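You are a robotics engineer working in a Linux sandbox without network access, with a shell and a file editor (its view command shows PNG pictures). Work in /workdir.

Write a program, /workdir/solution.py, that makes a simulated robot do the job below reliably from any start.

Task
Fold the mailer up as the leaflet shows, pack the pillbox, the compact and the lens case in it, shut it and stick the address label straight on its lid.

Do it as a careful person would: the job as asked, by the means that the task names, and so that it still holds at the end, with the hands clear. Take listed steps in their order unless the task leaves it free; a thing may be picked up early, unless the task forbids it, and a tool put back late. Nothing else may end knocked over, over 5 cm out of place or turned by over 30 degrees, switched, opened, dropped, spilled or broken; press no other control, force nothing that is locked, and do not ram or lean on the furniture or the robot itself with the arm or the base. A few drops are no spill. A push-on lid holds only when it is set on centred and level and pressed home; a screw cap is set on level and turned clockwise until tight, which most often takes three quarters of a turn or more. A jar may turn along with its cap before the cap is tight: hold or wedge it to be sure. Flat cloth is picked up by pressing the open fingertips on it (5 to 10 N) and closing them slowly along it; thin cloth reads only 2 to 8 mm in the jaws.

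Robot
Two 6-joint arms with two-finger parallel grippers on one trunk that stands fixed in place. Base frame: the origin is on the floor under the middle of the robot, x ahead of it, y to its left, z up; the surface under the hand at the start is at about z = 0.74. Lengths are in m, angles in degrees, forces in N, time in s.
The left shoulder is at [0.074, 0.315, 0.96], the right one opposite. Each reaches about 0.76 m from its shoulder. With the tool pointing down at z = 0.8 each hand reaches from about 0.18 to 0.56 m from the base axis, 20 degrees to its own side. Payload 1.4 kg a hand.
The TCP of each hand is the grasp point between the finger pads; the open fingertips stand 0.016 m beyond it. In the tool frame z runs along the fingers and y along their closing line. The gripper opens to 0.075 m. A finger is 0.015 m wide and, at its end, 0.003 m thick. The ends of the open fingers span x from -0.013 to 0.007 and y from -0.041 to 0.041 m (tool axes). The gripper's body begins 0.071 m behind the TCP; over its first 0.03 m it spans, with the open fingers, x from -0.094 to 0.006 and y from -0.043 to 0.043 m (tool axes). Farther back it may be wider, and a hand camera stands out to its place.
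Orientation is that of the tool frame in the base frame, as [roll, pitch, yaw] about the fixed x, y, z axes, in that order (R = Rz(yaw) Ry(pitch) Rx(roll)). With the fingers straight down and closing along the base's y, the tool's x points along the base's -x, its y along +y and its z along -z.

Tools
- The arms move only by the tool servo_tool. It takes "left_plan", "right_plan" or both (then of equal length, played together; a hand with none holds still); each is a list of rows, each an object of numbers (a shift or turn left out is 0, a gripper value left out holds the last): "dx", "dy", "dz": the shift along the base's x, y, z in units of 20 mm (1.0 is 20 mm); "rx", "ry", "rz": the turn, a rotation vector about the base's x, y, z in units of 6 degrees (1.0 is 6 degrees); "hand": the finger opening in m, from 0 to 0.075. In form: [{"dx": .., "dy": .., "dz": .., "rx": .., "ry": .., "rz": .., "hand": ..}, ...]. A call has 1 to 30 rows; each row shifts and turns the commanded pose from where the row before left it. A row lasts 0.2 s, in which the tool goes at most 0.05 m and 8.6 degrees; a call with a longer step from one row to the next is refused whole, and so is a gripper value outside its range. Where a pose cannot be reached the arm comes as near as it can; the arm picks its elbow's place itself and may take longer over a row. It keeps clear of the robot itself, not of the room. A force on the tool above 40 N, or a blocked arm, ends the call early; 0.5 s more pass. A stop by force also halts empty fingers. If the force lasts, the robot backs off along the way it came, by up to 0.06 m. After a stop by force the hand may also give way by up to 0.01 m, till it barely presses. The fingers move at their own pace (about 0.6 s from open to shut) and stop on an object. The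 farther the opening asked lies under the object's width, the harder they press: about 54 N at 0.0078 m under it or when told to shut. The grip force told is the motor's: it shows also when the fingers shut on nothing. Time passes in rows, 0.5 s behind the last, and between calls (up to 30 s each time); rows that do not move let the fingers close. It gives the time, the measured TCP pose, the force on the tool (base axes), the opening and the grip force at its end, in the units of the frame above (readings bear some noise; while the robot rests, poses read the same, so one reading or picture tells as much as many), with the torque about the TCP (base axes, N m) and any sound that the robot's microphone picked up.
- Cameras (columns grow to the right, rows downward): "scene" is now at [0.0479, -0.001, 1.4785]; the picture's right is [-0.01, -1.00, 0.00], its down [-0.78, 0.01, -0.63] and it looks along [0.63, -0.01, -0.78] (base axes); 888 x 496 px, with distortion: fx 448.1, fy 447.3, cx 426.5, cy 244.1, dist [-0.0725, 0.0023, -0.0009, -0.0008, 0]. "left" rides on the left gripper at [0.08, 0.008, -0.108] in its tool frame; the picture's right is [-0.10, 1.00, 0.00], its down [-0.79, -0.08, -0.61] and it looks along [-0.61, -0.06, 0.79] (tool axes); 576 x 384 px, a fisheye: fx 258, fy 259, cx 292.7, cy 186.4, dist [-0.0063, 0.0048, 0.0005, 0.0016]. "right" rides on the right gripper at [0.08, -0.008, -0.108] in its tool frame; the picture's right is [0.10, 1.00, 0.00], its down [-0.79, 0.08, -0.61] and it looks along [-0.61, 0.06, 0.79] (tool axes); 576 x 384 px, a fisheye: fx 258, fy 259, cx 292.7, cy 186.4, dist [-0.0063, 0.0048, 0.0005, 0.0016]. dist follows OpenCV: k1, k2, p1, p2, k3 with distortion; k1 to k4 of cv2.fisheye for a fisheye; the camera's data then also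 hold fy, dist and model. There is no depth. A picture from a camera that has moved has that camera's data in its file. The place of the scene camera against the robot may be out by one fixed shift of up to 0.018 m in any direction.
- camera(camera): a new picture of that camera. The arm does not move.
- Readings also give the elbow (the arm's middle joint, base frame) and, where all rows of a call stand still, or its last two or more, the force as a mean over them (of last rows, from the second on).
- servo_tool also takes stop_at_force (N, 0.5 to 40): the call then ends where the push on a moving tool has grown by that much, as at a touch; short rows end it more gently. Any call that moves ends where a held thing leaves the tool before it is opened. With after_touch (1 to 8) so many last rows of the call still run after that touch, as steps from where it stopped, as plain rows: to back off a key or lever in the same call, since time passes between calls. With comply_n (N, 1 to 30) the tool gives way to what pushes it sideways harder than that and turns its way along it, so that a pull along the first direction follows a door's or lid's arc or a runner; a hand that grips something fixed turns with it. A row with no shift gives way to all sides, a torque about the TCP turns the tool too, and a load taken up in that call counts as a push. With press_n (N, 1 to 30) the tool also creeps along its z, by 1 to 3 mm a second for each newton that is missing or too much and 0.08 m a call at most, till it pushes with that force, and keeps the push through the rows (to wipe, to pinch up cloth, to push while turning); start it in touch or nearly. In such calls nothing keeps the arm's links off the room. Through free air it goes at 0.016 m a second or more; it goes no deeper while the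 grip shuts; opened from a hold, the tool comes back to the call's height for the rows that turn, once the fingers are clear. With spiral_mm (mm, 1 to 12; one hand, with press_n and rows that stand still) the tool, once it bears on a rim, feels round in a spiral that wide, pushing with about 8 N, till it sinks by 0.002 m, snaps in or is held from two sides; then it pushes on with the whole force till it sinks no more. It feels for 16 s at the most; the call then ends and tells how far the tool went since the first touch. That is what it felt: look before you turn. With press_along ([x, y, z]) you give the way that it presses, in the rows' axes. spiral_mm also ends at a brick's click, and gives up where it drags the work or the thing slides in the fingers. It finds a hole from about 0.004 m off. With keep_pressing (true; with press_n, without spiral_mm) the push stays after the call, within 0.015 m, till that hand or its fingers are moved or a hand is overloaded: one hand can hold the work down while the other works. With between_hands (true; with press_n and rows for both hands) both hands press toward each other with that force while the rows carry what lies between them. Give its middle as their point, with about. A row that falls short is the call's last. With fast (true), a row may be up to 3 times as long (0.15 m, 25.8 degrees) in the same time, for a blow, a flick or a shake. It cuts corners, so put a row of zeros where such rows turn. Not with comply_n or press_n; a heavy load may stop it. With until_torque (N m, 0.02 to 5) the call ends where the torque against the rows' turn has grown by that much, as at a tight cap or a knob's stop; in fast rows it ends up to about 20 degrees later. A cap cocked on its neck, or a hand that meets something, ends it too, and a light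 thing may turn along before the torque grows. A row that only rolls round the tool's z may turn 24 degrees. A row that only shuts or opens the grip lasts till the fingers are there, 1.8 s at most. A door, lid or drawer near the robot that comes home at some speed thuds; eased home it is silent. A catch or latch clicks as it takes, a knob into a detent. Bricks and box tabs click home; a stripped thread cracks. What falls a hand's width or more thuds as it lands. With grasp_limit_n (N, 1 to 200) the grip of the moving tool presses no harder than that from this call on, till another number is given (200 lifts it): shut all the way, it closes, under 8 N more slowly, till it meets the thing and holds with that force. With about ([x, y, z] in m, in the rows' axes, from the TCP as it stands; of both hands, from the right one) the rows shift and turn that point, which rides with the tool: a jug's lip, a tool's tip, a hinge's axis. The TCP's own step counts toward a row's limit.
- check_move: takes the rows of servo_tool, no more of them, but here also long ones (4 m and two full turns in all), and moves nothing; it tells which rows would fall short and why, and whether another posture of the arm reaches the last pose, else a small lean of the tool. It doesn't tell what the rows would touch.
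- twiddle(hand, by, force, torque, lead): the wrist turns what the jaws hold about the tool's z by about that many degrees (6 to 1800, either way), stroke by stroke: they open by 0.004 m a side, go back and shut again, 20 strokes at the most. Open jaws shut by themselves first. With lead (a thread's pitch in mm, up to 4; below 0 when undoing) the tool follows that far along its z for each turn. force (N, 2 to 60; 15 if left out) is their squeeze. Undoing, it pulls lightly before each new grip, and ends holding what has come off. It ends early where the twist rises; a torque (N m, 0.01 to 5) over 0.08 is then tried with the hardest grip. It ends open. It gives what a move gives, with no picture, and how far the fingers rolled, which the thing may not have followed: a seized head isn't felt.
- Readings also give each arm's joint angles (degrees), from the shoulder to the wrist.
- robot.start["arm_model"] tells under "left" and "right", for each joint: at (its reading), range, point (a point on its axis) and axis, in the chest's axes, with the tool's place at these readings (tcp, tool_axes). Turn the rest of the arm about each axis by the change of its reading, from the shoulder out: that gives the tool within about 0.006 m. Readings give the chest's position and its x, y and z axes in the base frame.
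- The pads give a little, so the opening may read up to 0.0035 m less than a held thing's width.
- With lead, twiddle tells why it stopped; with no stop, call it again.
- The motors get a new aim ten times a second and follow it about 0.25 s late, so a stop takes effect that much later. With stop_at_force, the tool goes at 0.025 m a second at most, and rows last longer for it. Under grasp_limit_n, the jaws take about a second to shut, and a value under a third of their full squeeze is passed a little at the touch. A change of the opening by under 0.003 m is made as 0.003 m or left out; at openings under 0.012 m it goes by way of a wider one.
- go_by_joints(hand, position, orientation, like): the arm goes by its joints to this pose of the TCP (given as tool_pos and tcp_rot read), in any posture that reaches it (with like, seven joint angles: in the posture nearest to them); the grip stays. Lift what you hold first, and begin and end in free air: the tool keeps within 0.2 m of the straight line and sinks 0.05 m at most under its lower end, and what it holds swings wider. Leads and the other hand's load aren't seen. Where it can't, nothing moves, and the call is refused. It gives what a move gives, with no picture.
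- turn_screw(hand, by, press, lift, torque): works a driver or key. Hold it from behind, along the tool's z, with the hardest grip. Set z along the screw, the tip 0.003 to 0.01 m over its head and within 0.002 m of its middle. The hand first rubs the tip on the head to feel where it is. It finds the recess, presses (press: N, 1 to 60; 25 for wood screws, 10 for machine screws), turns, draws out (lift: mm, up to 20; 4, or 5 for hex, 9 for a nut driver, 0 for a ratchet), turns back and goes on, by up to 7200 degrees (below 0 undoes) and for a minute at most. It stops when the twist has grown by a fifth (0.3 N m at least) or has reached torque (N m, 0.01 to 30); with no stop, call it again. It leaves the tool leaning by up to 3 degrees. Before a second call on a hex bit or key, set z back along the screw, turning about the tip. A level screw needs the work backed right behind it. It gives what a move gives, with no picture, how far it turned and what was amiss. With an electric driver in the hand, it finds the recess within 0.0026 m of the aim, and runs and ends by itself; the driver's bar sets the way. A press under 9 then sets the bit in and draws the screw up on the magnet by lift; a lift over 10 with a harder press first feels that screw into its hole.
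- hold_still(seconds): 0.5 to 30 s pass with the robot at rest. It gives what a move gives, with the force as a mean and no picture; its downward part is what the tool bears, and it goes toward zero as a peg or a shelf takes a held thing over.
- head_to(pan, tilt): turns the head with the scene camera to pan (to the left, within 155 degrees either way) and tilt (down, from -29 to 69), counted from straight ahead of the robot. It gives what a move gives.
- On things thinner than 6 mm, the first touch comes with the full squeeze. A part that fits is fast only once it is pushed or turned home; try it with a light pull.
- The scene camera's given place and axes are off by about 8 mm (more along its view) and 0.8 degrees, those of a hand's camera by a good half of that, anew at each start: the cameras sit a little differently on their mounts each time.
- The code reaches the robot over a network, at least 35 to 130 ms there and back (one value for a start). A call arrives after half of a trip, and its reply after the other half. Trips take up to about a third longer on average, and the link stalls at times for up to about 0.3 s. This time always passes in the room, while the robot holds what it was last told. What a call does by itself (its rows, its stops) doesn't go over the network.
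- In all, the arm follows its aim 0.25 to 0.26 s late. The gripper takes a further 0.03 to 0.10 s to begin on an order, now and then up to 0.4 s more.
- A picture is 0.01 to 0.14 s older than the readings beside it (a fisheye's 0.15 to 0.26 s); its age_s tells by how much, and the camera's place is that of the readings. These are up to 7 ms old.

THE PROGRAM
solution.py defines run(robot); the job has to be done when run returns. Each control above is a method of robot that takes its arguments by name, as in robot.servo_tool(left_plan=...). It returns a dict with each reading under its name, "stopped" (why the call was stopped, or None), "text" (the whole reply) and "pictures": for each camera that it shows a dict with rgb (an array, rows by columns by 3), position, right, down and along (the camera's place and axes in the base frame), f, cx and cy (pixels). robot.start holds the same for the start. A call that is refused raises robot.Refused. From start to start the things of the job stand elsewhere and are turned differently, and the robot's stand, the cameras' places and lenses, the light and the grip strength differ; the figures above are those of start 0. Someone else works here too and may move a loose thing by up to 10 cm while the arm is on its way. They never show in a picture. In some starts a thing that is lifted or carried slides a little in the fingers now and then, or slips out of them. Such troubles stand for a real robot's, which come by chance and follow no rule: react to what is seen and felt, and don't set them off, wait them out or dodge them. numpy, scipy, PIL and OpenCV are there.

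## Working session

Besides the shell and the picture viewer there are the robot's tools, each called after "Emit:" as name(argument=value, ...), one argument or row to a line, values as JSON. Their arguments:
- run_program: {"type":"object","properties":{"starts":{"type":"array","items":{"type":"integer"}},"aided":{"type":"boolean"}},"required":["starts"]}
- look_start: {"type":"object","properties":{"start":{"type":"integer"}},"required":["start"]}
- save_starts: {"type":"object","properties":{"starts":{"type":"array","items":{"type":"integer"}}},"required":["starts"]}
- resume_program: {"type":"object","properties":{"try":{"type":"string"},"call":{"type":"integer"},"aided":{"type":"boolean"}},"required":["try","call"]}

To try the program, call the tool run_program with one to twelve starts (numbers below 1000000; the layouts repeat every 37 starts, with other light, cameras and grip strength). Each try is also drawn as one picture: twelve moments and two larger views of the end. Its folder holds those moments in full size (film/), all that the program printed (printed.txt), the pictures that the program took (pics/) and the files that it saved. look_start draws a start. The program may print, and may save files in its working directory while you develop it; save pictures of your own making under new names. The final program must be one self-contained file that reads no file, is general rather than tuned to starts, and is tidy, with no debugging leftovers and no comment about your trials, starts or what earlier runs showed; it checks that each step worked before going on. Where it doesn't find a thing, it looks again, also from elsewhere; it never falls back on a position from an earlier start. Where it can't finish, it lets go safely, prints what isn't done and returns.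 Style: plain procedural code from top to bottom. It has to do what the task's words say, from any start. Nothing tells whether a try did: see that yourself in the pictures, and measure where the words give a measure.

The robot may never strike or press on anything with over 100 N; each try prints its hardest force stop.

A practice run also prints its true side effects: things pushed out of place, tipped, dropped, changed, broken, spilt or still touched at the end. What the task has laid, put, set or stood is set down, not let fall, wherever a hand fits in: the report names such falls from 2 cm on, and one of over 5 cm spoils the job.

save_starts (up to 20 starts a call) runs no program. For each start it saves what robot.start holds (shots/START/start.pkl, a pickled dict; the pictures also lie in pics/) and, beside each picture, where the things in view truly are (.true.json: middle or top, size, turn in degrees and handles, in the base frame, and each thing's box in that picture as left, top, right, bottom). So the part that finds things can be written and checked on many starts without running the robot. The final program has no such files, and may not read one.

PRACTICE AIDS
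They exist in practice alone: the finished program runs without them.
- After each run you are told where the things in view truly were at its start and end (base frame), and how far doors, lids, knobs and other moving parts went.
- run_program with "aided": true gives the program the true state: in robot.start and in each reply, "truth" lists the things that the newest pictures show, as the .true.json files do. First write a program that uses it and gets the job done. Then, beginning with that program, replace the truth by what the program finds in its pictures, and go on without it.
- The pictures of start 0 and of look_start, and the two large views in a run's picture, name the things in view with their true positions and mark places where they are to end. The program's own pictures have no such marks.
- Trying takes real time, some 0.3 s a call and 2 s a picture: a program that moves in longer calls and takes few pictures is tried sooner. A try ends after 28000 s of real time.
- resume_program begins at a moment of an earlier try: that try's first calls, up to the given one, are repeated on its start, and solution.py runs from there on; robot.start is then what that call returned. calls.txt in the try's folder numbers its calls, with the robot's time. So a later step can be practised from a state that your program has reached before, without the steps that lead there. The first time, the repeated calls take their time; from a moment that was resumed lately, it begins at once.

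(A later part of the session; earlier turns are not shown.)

View /tmp/b.png

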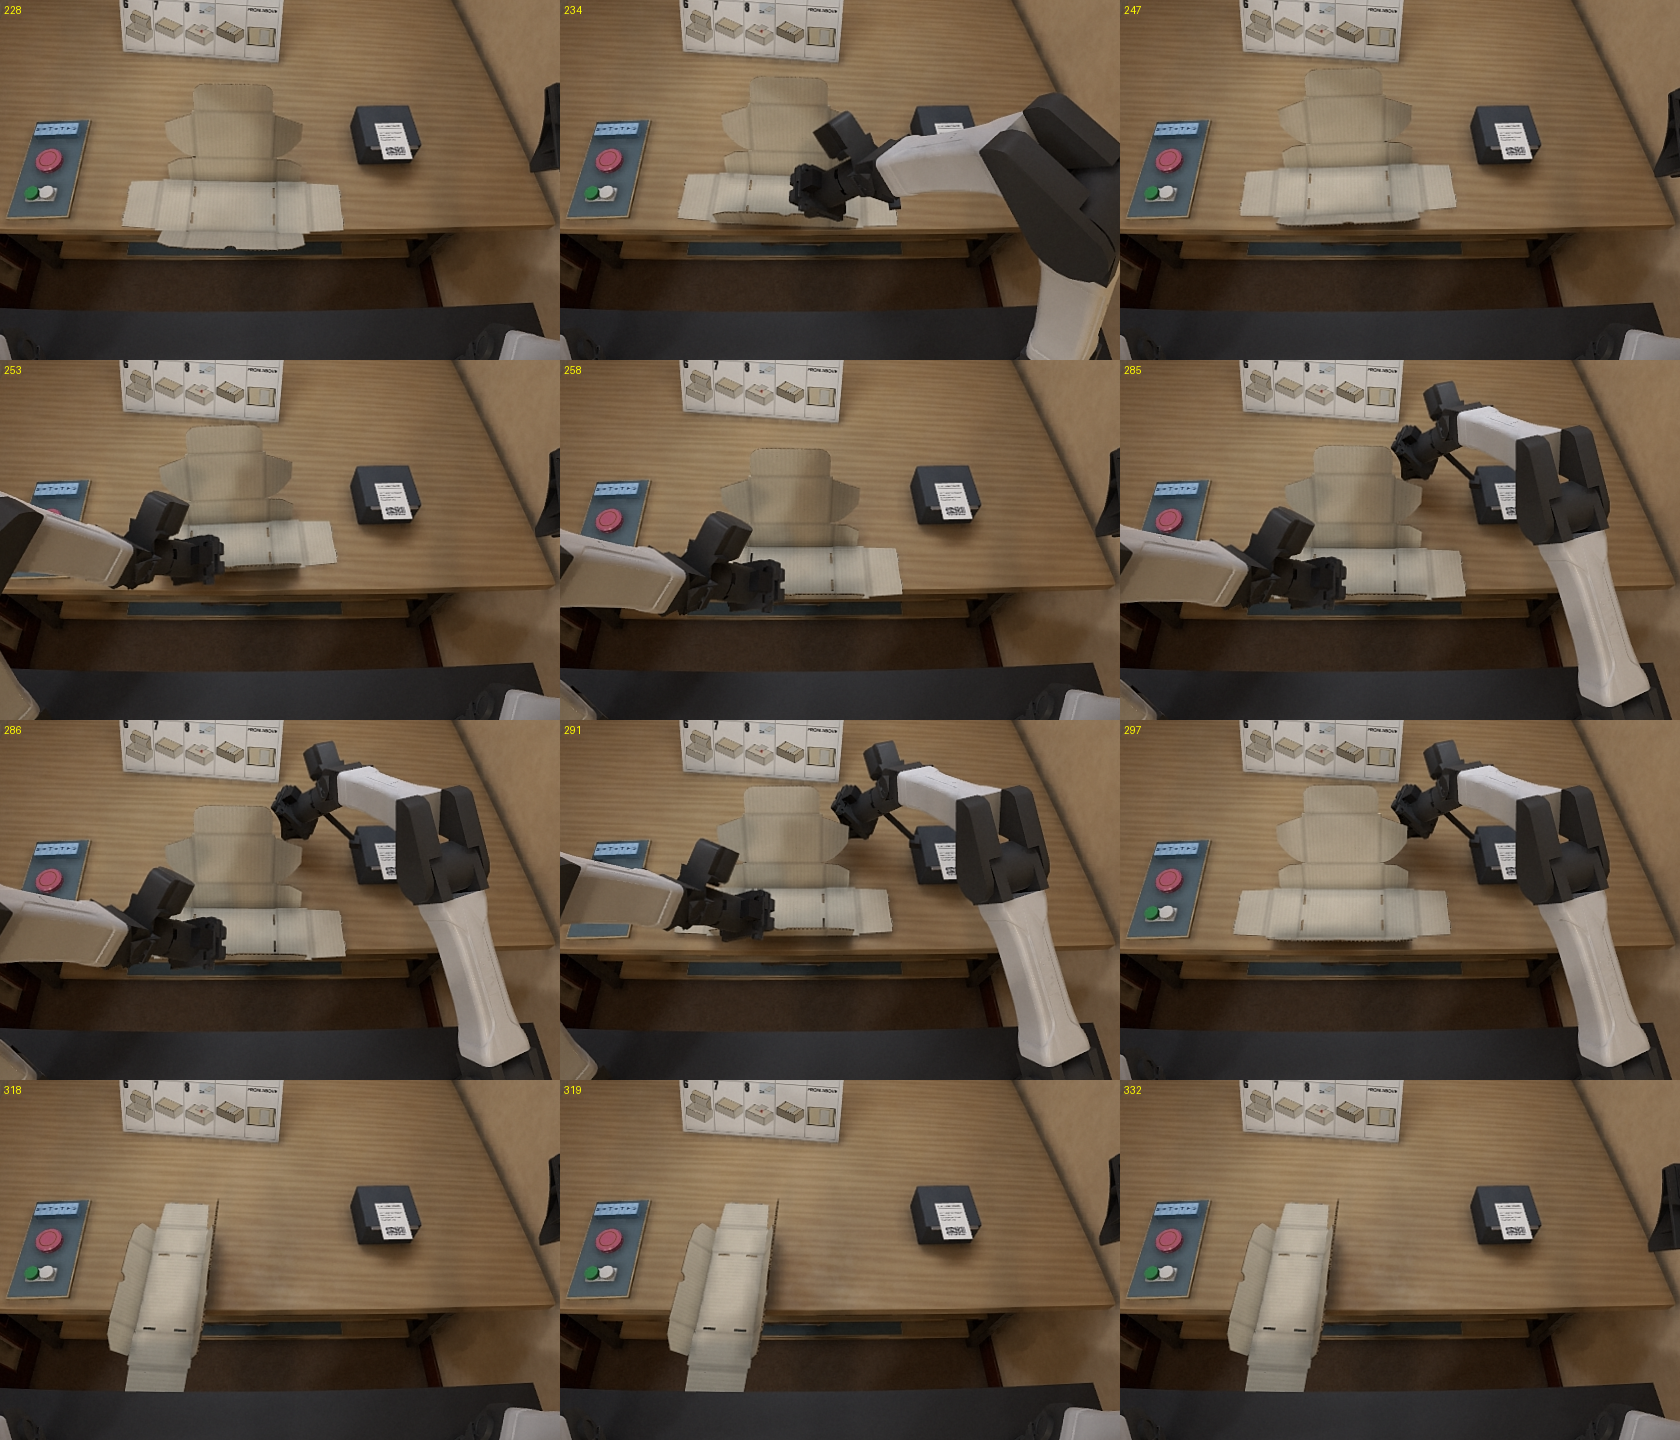

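View /tmp/ends.png

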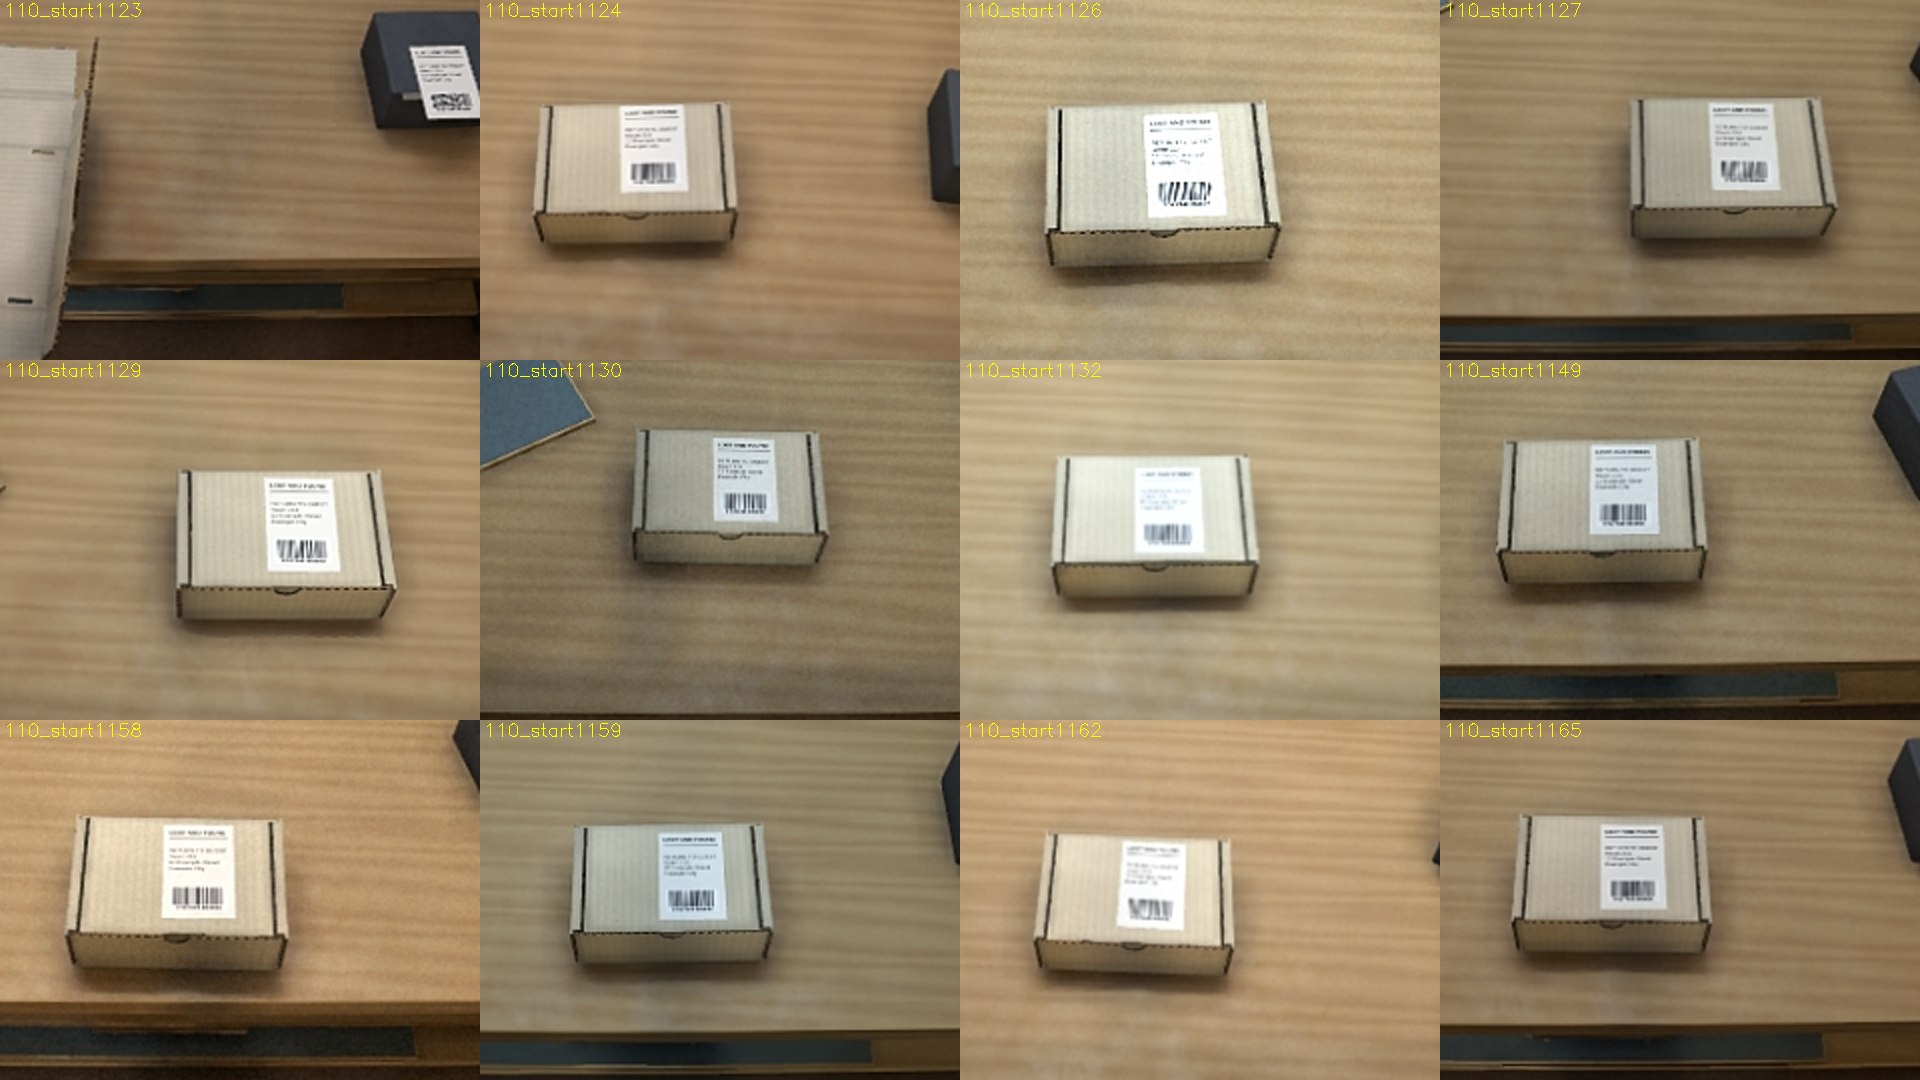

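View /tmp/inside.png

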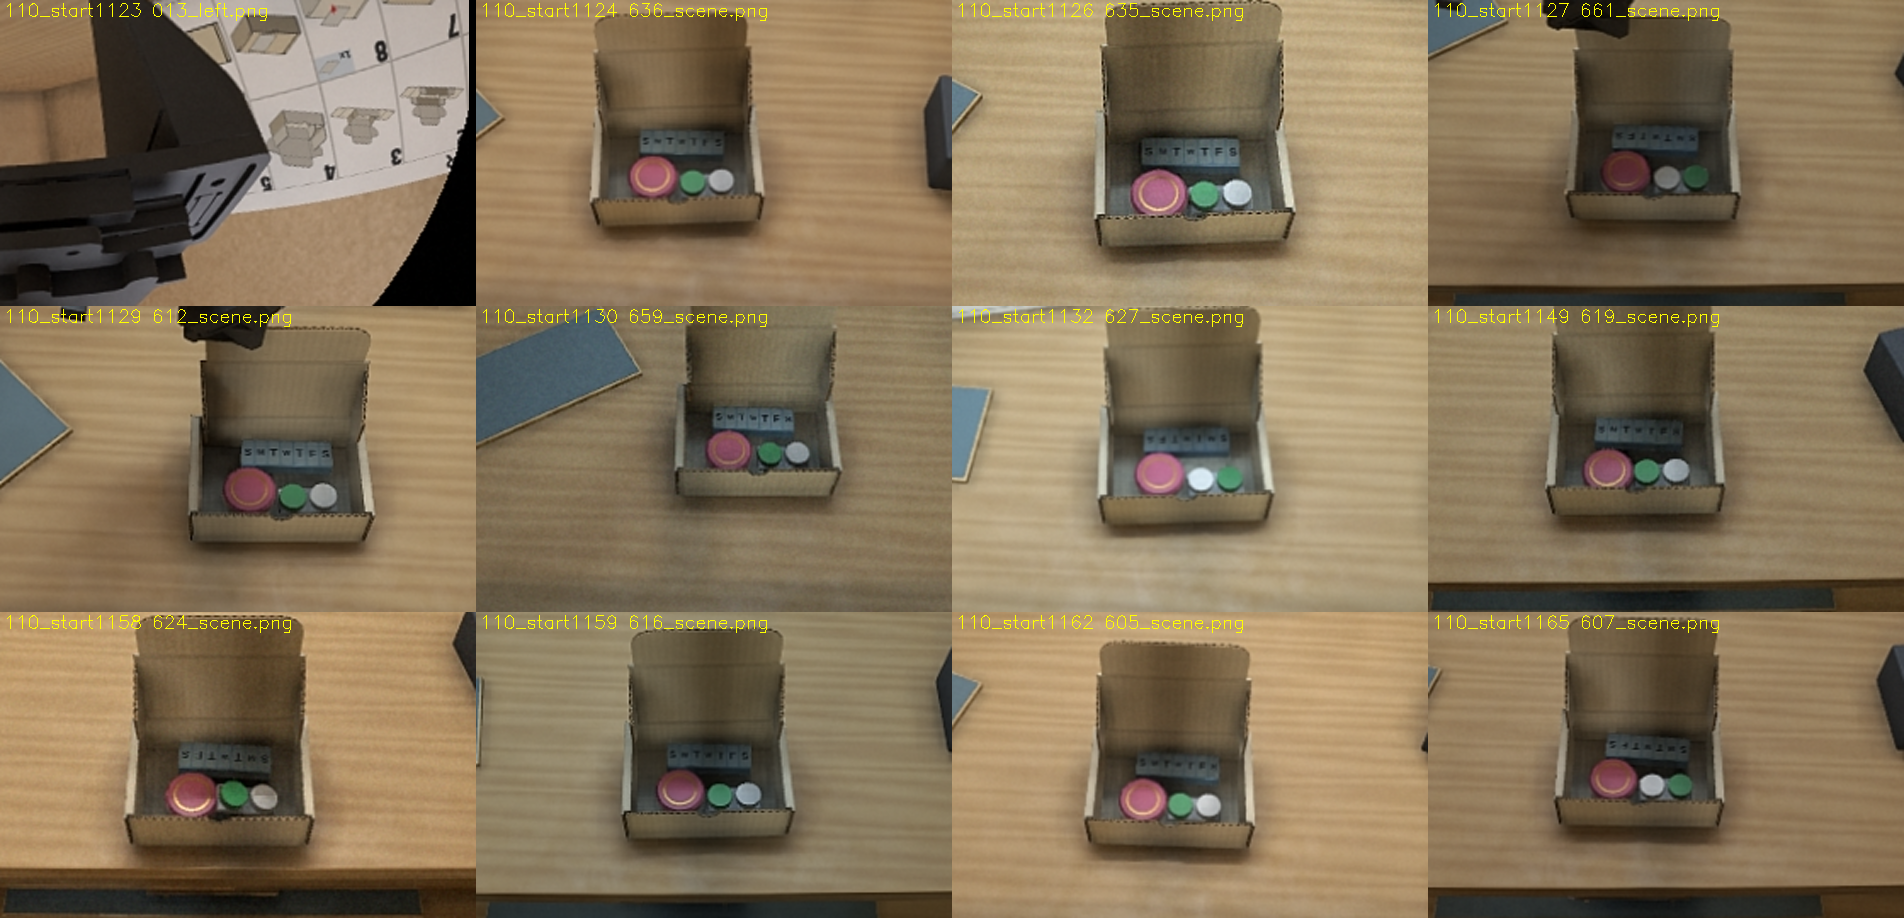

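```bash
cd /workdir && cat dev/build.py src/dbg.py; cat src/pack.py; diff src_109/pack.py src/pack.py; diff src_109/motion.py src/motion.py
```

```text
import sys,re,py_compile
ORDER=['kin','cam','model','tips','motion','flat','card','things','look','erect','pack','shut','label','main']
text=''.join(open(f'/workdir/src/{f}.py').read() for f in ORDER)
if 'final' in sys.argv:
    text=open('/workdir/src/head.py').read()+''.join(l for l in text.splitlines(True) if not l.rstrip().endswith('#dev'))
    for a,b in (("    pic = S['robot'].camera(camera=camera)['pictures'][camera]\n    return pic\n","    return S['robot'].camera(camera=camera)['pictures'][camera]\n"),
                ("    best = max(fits, key=lambda fit: fit[2])\n    return best\n","    return max(fits, key=lambda fit: fit[2])\n"),
                ("except (Failed, S['robot'].Refused) as trouble:","except (Failed, S['robot'].Refused):")):
        assert text.count(a)==1,a
        text=text.replace(a,b)
else:
    text+=open('/workdir/src/dbg.py').read()
    for a in sys.argv[1:]:
        text+='\n'+a+'\n'
open('/workdir/solution.py','w').write(text)
py_compile.compile('/workdir/solution.py',doraise=True)
print(len(text.splitlines()),'lines')


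import pickle, glob, os, time
np.set_printoptions(precision=1, suppress=True, linewidth=200)
LOG, SEEN, DEV = [], {}, dict(truth=None, shift=np.zeros(3), calls=0, stop=None, peek=True)
SHORT = {'front wall': 'front', 'back wall': 'back', 'lid': 'lid', 'tuck flap': 'tuck'}
for _s in SIDE:
    for _a, _b in (('front ear', 'front ear'), ('back ear', 'back ear'), ('lid wing', 'wing'), ('outer wall', 'outer'), ('wall top', 'top'), ('inner wall', 'inner')):
        SHORT[_s + ' ' + _a] = _s + ' ' + _b


def tiny(name):
    return ''.join(w[0] for w in name.split()) if ' ' in name else name


class Spy:
    def __init__(self, robot):
        self.robot, self.start, self.Refused = robot, robot.start, robot.Refused

    def __getattr__(self, name):
        def call(**k):
            r = getattr(self.robot, name)(**k)
            DEV['calls'] += 1
            DEV['t'] = r.get('t', DEV.get('t', 0))
            if name == 'camera':
                DEV['truth'] = r.get('truth')
            return r
        return call


def note(*a):
    with open('log.txt', 'a') as f:
        print('%d/%.0f' % (DEV['calls'], DEV.get('t', 0)), *a, file=f)


def state():
    return pickle.loads(pickle.dumps({k: v for k, v in S.items() if k not in ('robot', 'reply')}))


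def true_pose(name):
    for t in DEV['truth'] or []:
        if t['name'] == name:
            return frame(rz(math.radians(t['yaw'] + 90 * (name in ('mailer', 'address label')))), t['centre']), t['tilt']
    return None, None


def true_angles():
    return {SHORT[t['name'][7:]]: t['now'] for t in DEV['truth'] or [] if t['name'][7:] in SHORT and 'now' in t}


def keep(camera, pic, tag=''):
    small = dict(pic, rgb=cv2.imencode('.png', pic['rgb'])[1])
    LOG.append(dict(cam=camera, tag=tag, pic=small, r={k: v for k, v in S['reply'].items() if k not in ('pictures', 'text', 'truth')},
                    S=state(), truth=DEV['truth'], shift=DEV['shift'], call=DEV['calls']))
    out = ['%s=%.0f' % (tiny(k), v) for k, v in true_angles().items() if abs(v - SEEN.get(k, 0)) > 2.5 and not SEEN.update({k: v})]
    T, tilt = true_pose('mailer')
    if T is not None:
        w = np.r_[T[:2, 3] * 1000, (yaw_of(T) + 90) % 180 - 90, tilt]
        if np.abs(w - SEEN.get('box', 0)).max() > 1.5:
            SEEN['box'] = w
            out.append('box %.0f %.0f %.0f tilt %.0f' % tuple(w))
    if tag and 'box' in S:
        for name in ('address label',):
            L, tilt = true_pose(name)
            if L is not None and T is not None and L[1, 3] > T[1, 3] - 0.1:
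                D = inv(T) @ L
                out.append('label %s yaw %.0f tilt %d' % (D[:3, 3] * 1000, (yaw_of(D) + 90) % 180 - 90, tilt))
    if out or tag:
        note('  pic', len(LOG) - 1, camera, tag, '|', *out)


def peek(tag, camera='scene'):
    if DEV['peek']:
        keep(camera, S['robot'].camera(camera=camera)['pictures'][camera], tag)


def calibrated():
    T, _ = true_pose('mailer')
    if T is not None:
        DEV['shift'] = (S['box'] - T)[:3, 3] * (1, 1, 0)
        note('shift', DEV['shift'] * 1000, 'yaw %.1f' % ((yaw_of(inv(T) @ S['box']) + 90) % 180 - 90))


def miss(T, name):
    G, _ = true_pose(name)
    if G is None:
        return ''
    return 'err %s %.0f' % ((T[:2, 3] - G[:2, 3] - DEV['shift'][:2]) * 1000, (yaw_of(inv(G) @ T) + 90) % 180 - 90)


def looked(B, found, free, fit, near):
    A = true_angles()
    note('look', len(LOG) - 1, 'q', *['%.2f' % q for q in near], miss(B, 'mailer'), *['%s=%.0f(%s)' % (tiny(k), found[k], '%.0f' % A[k] if k in A else '') for k in free])


def spotted(name, T, score):
    note('spot', name, '%.2f' % score, T[:3, 3] * 1000, '%.0f' % yaw_of(T), miss(T, {'label': 'address label', 'board': 'lost property board'}.get(name, name)))


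def said(r):
    for l in r['text'].split('\n'):
        if l.strip() and not l.startswith(('left_', 'right_', 't:', 'chest', 'head')) and 'joints allow' not in l and 'stops so far' not in l:
            note('SAID', l[:200])


def tell(tag, hand, camera=None):
    A = {}
    if DEV['peek']:
        c = camera or hand
        pic = S['robot'].camera(camera=c)['pictures'][c]
        A = true_angles()
        SEEN.update(A)
        keep(c, pic)
        LOG[-1]['tag'] = tag
    r, B = S['reply'], inv(S['box'])
    D = where(hand) @ inv(wanted(hand))
    keys = DEV.get('show') or [hand + k for k in (' outer', ' top', ' inner')]
    note('>>', len(LOG) - 1, tag, hand, 'at', (B @ where(hand))[:3, 3] * 1000, 'off', B[:3, :3] @ (where(hand) - wanted(hand))[:3, 3] * 1000, 'rot', B[:3, :3] @ np.degrees(rotvec(D[:3, :3])), 'Fz', r[hand + '_ft_force'][2], 'g', r[hand + '_gripper_width'], r[hand + '_grip_force'], [A.get(k) for k in keys])


def checkpoint(name):
    S['reply'] = S['robot'].hold_still(seconds=0.5)
    pickle.dump((name, state(), DEV, SEEN, S['reply']['t'], S['reply']['left_tool_pos']), open('state_%d.pkl' % DEV['calls'], 'wb'))
    pickle.dump(LOG, open('log.pkl', 'wb'))
    note('=====', name, time.strftime('%H:%M:%S'))
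    if name == DEV['stop']:
        finish()
        raise SystemExit


def resume(robot, steps):
    S['robot'] = Spy(robot)
    if robot.start['t'] < 1:
        return steps
    for f in [f for p in (DEV['from'] if isinstance(DEV['from'], list) else [DEV['from']]) for f in glob.glob('/workdir/runs/%s*/state_%d.pkl' % p)]:
        name, old, dev, seen, t, pos = pickle.load(open(f, 'rb'))
        if abs(t - robot.start['t']) < 5 and np.abs(np.subtract(pos, robot.start['left_tool_pos'])).max() < 0.003:
            S.update(old)
            S.setdefault('astray', set())
            S['angles'].update({'back': 90, 'lid': 0} if name.startswith(('folding the left wing', 'folding the right wing')) else {})
            S.setdefault('place', (0.42, work_place()) if 'label' in S else None)
            DEV.update(shift=dev['shift'], calls=dev['calls'])
            SEEN.update(seen)
            note('resumed', f)
            return steps[[s[0] for s in steps].index(name):]
    raise SystemExit('no state')


def finish():
    peek('end')
    note('END', time.strftime('%H:%M:%S'))
    pickle.dump(LOG, open('log.pkl', 'wb'))


# For each thing: its length and width, its place in the mailer, and the hand's heading there with its roll on
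# the way in and at the floor.
PACKING = {'pillbox': (0.098, 0.032, (0.022, 0.0), 90, -16, -16), 'compact': (0.056, 0.056, (-0.008, 0.03), 180, -6, -6),
           'lens case': (0.062, 0.03, (-0.012, -0.031), 90, -10, -2)}
PADS = (0.002, 0, 0)


def in_mailer(T):
    return outside(T[:3, 3], S['box'], 0.113, 0.16) < 0


def best_grip(name, T, others):
    """The hand's pose on a thing, the breadth that it takes, its pitch, and whether it can go into the mailer so.
    Its camera keeps clear of the lid, and its fingers of the others, each an oblong as (pose, length, breadth)."""
    length, breadth = PACKING[name][:2]
    base = T[2, 3] - STANDS[name][0]
    turns = {'pillbox': (0, 180), 'lens case': (0, 90, 180, 270), 'compact': range(0, 360, 15)}[name]
    found = []
    for turn, pitch, roll in itertools.product(turns, (26, 20, 32, 38, 42), (0, 4, -4, 8, -8, 13, -13)):
        lengthwise = name == 'lens case' and turn % 180 > 0
        size = length if lengthwise else breadth
        half = min(size + 0.024, WIDE) / 2
        z = base + 0.0045 + 0.7 * half * abs(math.sin(math.radians(roll)))
        G = pose((*T[:2, 3], z), yaw_of(T) + turn, pitch, roll, PADS)
        fingers = apply(G, list(itertools.product((-0.012, 0.007), (-half - 0.008, half + 0.008), (0,))))
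        from_lid = outside(apply(G, (0.085, 0, -0.125)), S['box'] @ planar(0.0565, 0), 0.07, 0.34)
        free = min(0.01, from_lid, *(outside(fingers, *other) for other in others))
        direct = pitch <= 32 and abs(roll) <= 4 and not lengthwise
        cost = abs(pitch - 26) / 12 + abs(roll) / 6 + 2 * (not direct) - 200 * free + abs((yaw_of(T) + turn) % 360 - 170) / 150
        if reach_margin('left', [G, up(G, 0.06)]) > 0.04:
            found.append((cost, G, size, pitch, direct))
    if not found:
        raise Failed('the %s is out of reach' % name)
    return min(found, key=lambda grip: grip[0])[1:]


def holding(size):
    return size - 0.007 < width('left') < size + 0.005


def pick_up(name, T, others):
    """Take a thing with the left hand, and turn the hand away from the lid's wing. Gives the grip's figures."""
    G, size, _, _ = best_grip(name, T, others)
    opening = min(size + 0.024, WIDE)
    over = max((moved(G, -back, 0, 0.13) for back in (0, 0.03, 0.06)), key=lambda P: min(reach_margin('left', [P]), 0.1))
    move(0.18, left=[(over, opening), up(G, 0.05)])
    settle('left', within=0.002, tries=2)
    seen, sure = locate(picture('left'), eye_of('left'), name, T[:2, 3], 0.03, ' close by', yaw_of(T))
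    note('hover', name, '%.2f' % sure, (seen - T)[:3, 3] * 1000, '%.1f' % yaw_of(inv(T) @ seen))  #dev
    if sure < 1 or np.linalg.norm(seen[:2, 3] - T[:2, 3]) > 0.025:
        raise Failed('the %s was moved' % name)
    G, size, pitch, direct = best_grip(name, seen, others)
    move(left=[(up(G, 0.05), min(size + 0.024, WIDE)), up(G, 0.022)])
    settle('left')
    move(0.05, left=G)
    stay('left', 2, 0.0, grasp_limit_n=15)
    note('gripped', name, width('left'), pitch, direct)  #dev
    if not holding(size):
        raise Failed('the %s was missed' % name)
    S['load'] = inv(G) @ up(seen, -STANDS[name][0])
    x, y, _ = local('left')[:3, 3]
    move(0.1, left=[up(G, 0.04), S['box'] @ pose((0.75 * x, max(y, 0.18 + 0.45 * x), 0.052), 160, pitch, 0, PADS)])
    return size, pitch, direct


def let_go(opening):
    """Press what the left hand holds lightly on what is under it, and open."""
    move(0.04, left=(wanted('left'), None, (0, 0, -2)))
    move(rest=2, options=dict(grasp_limit_n=200), left=(None, min(opening, WIDE), NO_PUSH))
    S['load'] = None


def set_aside():
    """Set what the left hand holds down on the table beside the mailer, lying as it is easiest to take."""
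    def grip(turn):
        return S['box'] @ frame(rz(math.radians(turn)), (-0.02, 0.17, TABLE - FLOOR)) @ inv(S['load'])

    G = min((grip(turn) for turn in (0, 180)), key=lambda G: abs(yaw_of(G) % 360 - 135))
    move(0.1, left=[up(G, 0.045), up(G, 0.02)])
    settle('left')
    move(0.04, left=G)
    let_go(width('left') + 0.016)
    lift_off('left')


def put_in(name, size, pitch):
    length, _, (x, y), heading, roll_in, roll = PACKING[name]
    tilt = math.radians(max(pitch - 28, 0))

    def at(z, roll, x=x, y=y):
        return pose((x, y, 0.0065 + z + length / 2 * tilt), heading, min(pitch, 28), roll, PADS)

    def carry(*keys):
        play('left', keys, 0.1)
        if not holding(size):
            S['load'] = None
            raise Failed('the %s has slipped from the fingers' % name)

    beside = pose((-0.03, 0.175, 0.05), 160, pitch, 0, PADS)
    carry(beside)
    if has_moved():
        carry(beside)
    carry(pose((-0.03, 0.16, 0.088), 150, pitch, 0, PADS), at(0.08, roll_in), at(0.05, roll_in))
    carry(at(0.02, (roll_in + roll) / 2))
    settle('left')
    peek('held', 'left')  #dev
    for slack in (0.006, 0.011, 0.016):
        play('left', [at(0, roll)], 0.04)
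        let_go(size + slack)
        play('left', [at(0.02, (roll_in + roll) / 2), at(0.045, roll_in)], 0.1, 2)
        stay('left', 2, 0.0, grasp_limit_n=15)
        note('empty', width('left'))  #dev
        if width('left') < 0.005:
            break
    else:
        raise Failed('the %s stays in the fingers' % name)
    if name == 'pillbox':
        play('left', [at(0.035, 0, -0.024), at(0.002, 0, -0.024), at(0.002, -4, -0.004),
                      (at(0.002, -16, 0.018), None, (1, 0, 0)), (at(0.014, -5, 0.0), None, NO_PUSH), at(0.045, 0, 0.0)])
    play('left', [up(local('left'), 0.055), pose((-0.04, 0.17, 0.13), 140, 20)], 0.12, grasp_limit_n=200)


def pack(name):
    """Put a thing into the mailer. One that can only be taken awkwardly is first set down nearer."""
    for _ in range(4):
        park('left')
        look(free={'lid': (-15, 15)})
        put_back()
        T, sure = find(picture('scene'), S['scene'], name, TABLE + CARD, S['box'][:2, 3], 0.06, ' in the mailer')
        if sure > 1 and in_mailer(T):
            note('packed', name, '%.2f' % sure, (inv(S['box']) @ T)[:2, 3] * 1000, '%.0f' % yaw_of(inv(S['box']) @ T))  #dev
            return
        later = list(PACKING)[list(PACKING).index(name) + 1:]
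        spot('left', 'board', name, *later)
        if in_mailer(S[name]):
            return
        others = [(S['box'], 0.14, 0.21)] + [(S[other], *PACKING[other][:2]) for other in later]
        size, pitch, direct = pick_up(name, S[name], others)
        if direct:
            put_in(name, size, pitch)
        else:
            set_aside()
    raise Failed('the %s is not in the mailer' % name)
14c14
< def best_grip(name, T, others, like=None):
---
> def best_grip(name, T, others):
16,17c16
<     Its camera keeps clear of the lid, and its fingers of the others, each an oblong as (pose, length, breadth).
<     With like, a pose that is turned little from that one is preferred."""
---
>     Its camera keeps clear of the lid, and its fingers of the others, each an oblong as (pose, length, breadth)."""
33,34d31
<         if like is not None:
<             cost += np.linalg.norm(rotvec((inv(like) @ G)[:3, :3]))
47,48c44
<     """Take a thing with the left hand, a little lower after a miss, and turn the hand away from the lid's wing.
<     Gives the grip's figures."""
---
>     """Take a thing with the left hand, and turn the hand away from the lid's wing. Gives the grip's figures."""
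58c54
<     G, size, pitch, direct = best_grip(name, seen, others, G)
---
>     G, size, pitch, direct = best_grip(name, seen, others)
61,66c57
<     move(0.05, left=up(G, -0.002 * min(S['misses'], 2)))
<     for _ in range(3):
<         if make_up('left') < 0.0018:
<             break
<         stay('left', 2)
<     note('down', (where('left') - wanted('left'))[:3, 3] * 1000)  #dev
---
>     move(0.05, left=G)
69,71c60
<     unload('left')
<     S['misses'] = 0 if holding(size) else S['misses'] + 1
<     if S['misses']:
---
>     if not holding(size):
22c22
<     S.update(robot=robot, reply=robot.start, heard=0, misses=0, astray=set())
---
>     S.update(robot=robot, reply=robot.start, heard=0, astray=set())
```

```bash
cd /workdir && python3 dev/build.py "DEV['stop']='folding the left wing in'" "DEV['peek']=False"; cat src/look.py src/things.py
```

```text
2267 lines


FLOOR = TABLE + CARD / 2
SURVEY = (((0.0, 0.03, 0.08), 150, 10, 0), ((-0.03, 0.02, 0.07), 80, 13, -21), ((0.02, 0.0, 0.07), 130, 35, 0),
          ((-0.06, -0.03, 0.07), 220, 5, 14), ((0.03, 0.07, 0.07), 180, 0, 25), ((-0.07, 0.03, 0.08), 130, -3, -9),
          ((0.0, 0.06, 0.09), 200, 30, 25))


def mirror(hand, T):
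    """What is a pose for the left hand, as the same pose for this hand on its own side."""
    m = np.array([1, SIDE[hand], 1, 1])
    return T * m * m[:, None]


def find_blank():
    """A scene picture, and the flat blank's pose in that camera's axes."""
    for tilt in (56, 50, 63):
        S['reply'] = S['robot'].head_to(pan=0, tilt=tilt)
        pic = picture('scene')
        C = cam_pose(pic)
        maps = edge_maps(pic, arms_in(pic, C))
        B = search_card(pic, C, maps, frame(None, (0.44, -0.04, FLOOR)), {}, 0.3, 88)
        X, count = fit_blank(pic, inv(C) @ fit_card(pic, C, maps, B, {}, {})[0], (8, 6, 4, 3, 3))
        note('blank', count, (C @ X)[:3, 3] * 1000, yaw_of(C @ X))  #dev
        if count > 300:
            return pic, X
    raise Failed('the flat mailer is not to be seen')


def survey(hand, B):
    """Pictures of the blank from this hand in several postures."""
    base = np.array([0.06, 0.3 * SIDE[hand], FLOOR])
    middle = base + unit(B[:3, 3] - base) * min(np.linalg.norm(B[:3, 3] - base), 0.49)
    above = moved(mirror(hand, pose((-0.04, 0.08, 0.15), 150)), *middle)
    move(0.2, **{hand: (above, WIDE)})
    views = []
    for key in SURVEY:
        T = moved(mirror(hand, pose(*key)), *middle)
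        if reach_margin(hand, [blend(wanted(hand), T, s) for s in (0.25, 0.5, 0.75, 1)]) > 0.05:
            move(rest=2, **{hand: T})
            settle(hand, within=0.002, tries=1)
            views.append(dict(hand=hand, pic=picture(hand), q=motor_angles(hand), way=S[hand]['way'].copy()))
    move(0.2, **{hand: above})
    park(hand)
    return views


def fit_views(views, B):
    """Find the blank in the hands' pictures and calibrate the arms on them."""
    tips = {}
    for hand in SIDE:
        found = [(v['pic'], t) for v in views if v['hand'] == hand for t in [find_tips(v['pic'])] if t is not None]
        if found:
            tips[hand] = found[0][0], np.median([t for _, t in found], 0)
    starts = [planar(x, y) for x in (0, -0.018, 0.018) for y in (0, -0.018, 0.018)]
    for _ in range(3):
        for v in views:
            H = S[v['hand']]
            X = inv(fk(v['hand'], v['q'] + H['offset'] - H['play'] * v['way']) @ H['eye']) @ B
            v['X'], v['count'] = max((fit_blank(v['pic'], X @ start) for start in starts), key=lambda fit: fit[1])
        good = [v for v in views if v['count'] > 110]
        B, misfit = calibrate(good, tips, B)
        starts = starts[:1]
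        note('calibrated', [int(v['count']) for v in views], '%.2f' % misfit, B[:3, 3] * 1000, yaw_of(B))  #dev
    return B, misfit < 1.6 and all(sum(v['hand'] == hand for v in good) > 3 and hand in tips for hand in SIDE)


def get_bearings():
    """Find the blank, and on it learn where the hands and all cameras truly are."""
    park('left', 'right')
    pic, X = find_blank()
    for _ in range(3):
        before = cam_pose(pic) @ X
        B = up(planar(*before[:2, 3], yaw_of(before)), FLOOR)
        views = survey('left', B) + survey('right', B)
        pic, X = find_blank()
        shift = inv(before) @ cam_pose(pic) @ X
        if np.linalg.norm(shift[:2, 3]) > 0.004 or abs(yaw_of(shift)) > 1:
            continue
        B, good = fit_views(views, B)
        if good:
            S.update(box=B, scene=B @ inv(X), angles={})
            calibrated()  #dev
            return
    raise Failed('the arms could not be calibrated on the blank')


def sight(guesses, free, wide=False):
    """From a new scene picture: the mailer's pose, its angles after the likeliest guess, and how well they fit."""
    pic, C = picture('scene'), S['scene']
    maps = edge_maps(pic, arms_in(pic, C))
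    fits = []
    for guess in guesses:
        angles = {**S['angles'], **guess}
        near = fit_card(pic, C, maps, S['box'], angles, free)
        rough = search_card(pic, C, maps, S['box'], angles, *((0.3, 88) if wide else (0.12, 32)))
        far = fit_card(pic, C, maps, rough, angles, free)
        fits.append(far if far[2] > max(near[2] + 0.06, 0.32) else near)
    best = max(fits, key=lambda fit: fit[2])
    looked(*best[:2], free, best[2], [fit[2] for fit in fits])  #dev
    return best


def look(*guesses, free=None, wide=False):
    """Update the mailer's pose, and those of its angles that are free within a range."""
    for wide in (wide, True):
        B, angles, fit = sight(guesses or [{}], free or {}, wide)
        if fit > 0.22:
            S.update(box=B, angles=angles)
            return
    raise Failed('the mailer is not to be seen')


def has_moved():
    """Whether the mailer is plainly seen to lie elsewhere than it did; the arms may hide much of it."""
    B, _, fit = sight([{}], {})
    off = inv(S['box']) @ B
    if fit > 0.32 and (np.linalg.norm(off[:2, 3]) > 0.006 or abs(yaw_of(off)) > 2.5):
        S['box'] = B
        return True
    return False


def spot(hand, *names):
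    """Find things on the hand's side of the table with the scene camera, or else with that hand's camera."""
    names = list(names)
    for y in (None, 0.38, 0.2):
        if y is not None:
            move(0.18, **{hand: (mirror(hand, pose((0.33, y, 0.93), 180, 38)), WIDE)})
        pic, C = (picture('scene'), S['scene']) if y is None else (picture(hand), eye_of(hand))
        for name in names[:]:
            middle, reach = ((0.46, 0.22), 0.4) if name in PACKING else ((0.46, 0.38 * SIDE[hand]), 0.3)
            T, sure = locate(pic, C, name, middle, reach, '' if y is None else ' close by')
            spotted(name, T, sure)  #dev
            if sure > 1:
                S[name] = T
                names.remove(name)
            elif name == 'board':
                break
        if not names:
            return
    raise Failed('the %s is not to be seen' % names[0])


def find_stands():
    spot('left', 'board')
    spot('right', 'label')
    park('left', 'right')


def disc(x, r):
    return [(x + r * math.cos(a), r * math.sin(a)) for a in np.arange(24) * math.pi / 12]


def oblong(x, length, width):
    return [(x + i * length / 2, j * width / 2) for i, j in ((1, 1), (-1, 1), (-1, -1), (1, -1))]


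def tints(view):
    """How much each pixel has of each tint; the view's colours are shares of the table's."""
    r, g, b, ink = np.moveaxis(view + np.float32((0.03, 0.03, 0.03, 0)), -1, 0)
    pale, deep = np.clip((b / r - 1.45) / 0.25, 0, 1), np.clip((b / r - 1.65) / 0.3, 0, 1)
    return {'pink': np.clip((np.minimum(r, b) / g - 1) / 0.6, 0, 1),
            'green': np.clip((g / np.maximum(r, 0.78 * b) - 1.03) / 0.4, 0, 1),
            'teal': np.clip((g / r - 1.3) / 0.5, 0, 1) * np.clip((g / b - 0.7) / 0.15, 0, 1),
            'blue': deep * b / 1.7,
            'slate': deep * np.minimum(b / 0.7, 1),
            'pale': pale * np.minimum(b / 1.3, 1),
            'ink': pale * np.minimum(ink / 0.1, 2),
            'white': np.minimum(b, 2 * r) / 1.5,
            'cool': np.clip(b / r, 1.35, 2)}


# For each thing: the height of its top, and how far either way it may be turned.
STANDS = {'pillbox': (0.018, 90), 'compact': (0.017, 0), 'lens case': (0.017, 180), 'board': (0.01, 90), 'label': (0.075, 90)}
TWO_CAPS = [('green', disc(0.016, 0.0135), 0.009, 1), ('white', disc(-0.016, 0.0135), 0.012, 0.5)]
# How things look: the least score to trust, and the parts of the top, each as (tint, outline, how far down the tint
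# goes, how much it counts against the part when seen beside it).
LOOKS = {'pillbox': (0.72, [('blue', oblong(0, 0.098, 0.032), 0.018, 0.5)]),
         'pillbox close by': (0.35, [('pale', oblong(0, 0.098, 0.032), 0.018, 0.3), ('ink', oblong(0, 0.094, 0.01), 0, 1)]),
         'pillbox in the mailer': (0.28, [('slate', oblong(0, 0.098, 0.032), 0.018, 1)]),
         'compact': (0.22, [('pink', disc(0, 0.027), 0.015, 1)]),
         'lens case': (0.45, TWO_CAPS),
         'lens case close by': (0.3, TWO_CAPS),
         'lens case in the mailer': (0.3, [('teal', *TWO_CAPS[0][1:]), TWO_CAPS[1]]),
         'board': (0.35, [('slate', oblong(0, 0.126, 0.246), 0, 0.5)]),
         'label': (0.35, [('white', oblong(0, 0.09, 0.06), 0, 1), ('slate', oblong(0.072, 0.045, 0.11), 0, 0)]),
         'label on the lid': (0.06, [('cool', oblong(0, 0.09, 0.06), 0, 1), ('ink', oblong(0, 0.08, 0.05), 0, 1)])}


def plan_view(pic, C, x, y, z):
    """The picture laid on the level z over the grid of x and y: its colours in shares of the table's, and its thin dark strokes."""
    grid = np.stack(np.broadcast_arrays(x[:, None], y, z), -1)
    rgb = pic['rgb'].astype(np.float32)
    r, g, b = np.moveaxis(rgb, -1, 0) + 1
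    wood = (r > 1.12 * g) & (g > 1.25 * b) & (r > 0.35 * np.percentile(r, 95))
    table = np.median(rgb[wood], 0) if wood.mean() > 0.03 else np.percentile(r, 70) * np.array([1, 0.78, 0.52])
    level = cv2.GaussianBlur(g + b, (0, 0), 0.6)
    ink = cv2.GaussianBlur(1 - level / cv2.morphologyEx(level, cv2.MORPH_CLOSE, np.ones((5, 5))), (0, 0), 0.8)
    return sample(np.dstack([rgb / table, ink]).astype(np.float32), project(pic, C, grid))


def match(pic, C, parts, z, middle, reach, step, turns):
    """The pose within reach of middle at which the parts of a top, on the level z, fit best, and its score."""
    half = int((max(np.linalg.norm(part[1], axis=1).max() for part in parts) + 0.03) / step)
    line = np.arange(-half - int(reach / step), half + int(reach / step) + 1) * step
    tint = tints(plan_view(pic, C, middle[0] + line, middle[1] + line, z))
    slant = np.clip((C[:2, 3] - middle) / (C[2, 3] - z), -2, 2)

    def area(points):
        corners = cv2.convexHull(np.round((points[:, ::-1] / step + half) * 16).astype(np.int32))
        return cv2.fillPoly(np.zeros((2 * half + 1,) * 2, np.uint8), [corners], 255, cv2.LINE_AA, 4).astype(np.float32)

    def mean(colour, mask):
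        return cv2.matchTemplate(tint[colour], mask / mask.sum(), cv2.TM_CCORR)

    best = (None, -9)
    for turn in turns:
        R, score = rz(math.radians(turn)), 1
        for colour, outline, depth, against in parts:
            top = np.array(outline) @ R[:2, :2].T
            whole = np.r_[top, top + depth * slant]
            beside = np.maximum(*(mean(colour, area(np.r_[whole, whole + side * R[:2, 1]]) - area(whole))
                                  for side in (0.006, -0.006)))
            within = 0.85 * mean(colour, area(top)) + 0.15 * mean(colour, area(whole))
            score = score * np.maximum(within - against * beside, 0) ** (1 / len(parts))
        i, j = np.unravel_index(score.argmax(), score.shape)
        if score[i, j] > best[1]:
            best = frame(R, (middle[0] + line[half + i], middle[1] + line[half + j], z)), float(score[i, j])
    return best


def find(pic, C, name, base, middle, reach, how='', yaw=None):
    """Pose of the top of a thing that stands on the level base, and how sure that is (1 is sure enough).
    With a yaw, the thing is known to be turned about so."""
    (height, turn), (least, parts) = STANDS[name], LOOKS.get(name + how, LOOKS[name])
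    turns = np.arange(-turn, turn + 1, 6) if yaw is None or not turn else yaw + np.arange(-6, 7, 6)
    T, _ = match(pic, C, parts, base + height, middle, reach, 0.003, turns)
    turns = yaw_of(T) + (np.arange(-6, 6.1, 0.5) if turn else np.zeros(1))
    T, score = match(pic, C, parts, base + height, T[:2, 3], 0.008, 0.001, turns)
    return T, score / least


def outside(points, T, length, breadth):
    """How far the nearest of the points is from an oblong; below 0 if inside."""
    d = np.abs(apply(inv(T), points)[..., :2]) - (length / 2, breadth / 2)
    return np.min(np.linalg.norm(np.maximum(d, 0), axis=-1) + np.minimum(d.max(-1), 0))


def locate(pic, C, name, middle, reach, how='', yaw=None):
    """Find a thing; a small one may stand on the board or on the table."""
    if name not in ('board', 'label'):
        T, sure = find(pic, C, name, TABLE + STANDS['board'][0], middle, reach, how, yaw)
        if outside(T[:3, 3], S['board'], 0.13, 0.25) < 0:
            return T, sure
        middle, reach = T[:2, 3], 0.02
    return find(pic, C, name, TABLE, middle, reach, how, yaw)
```

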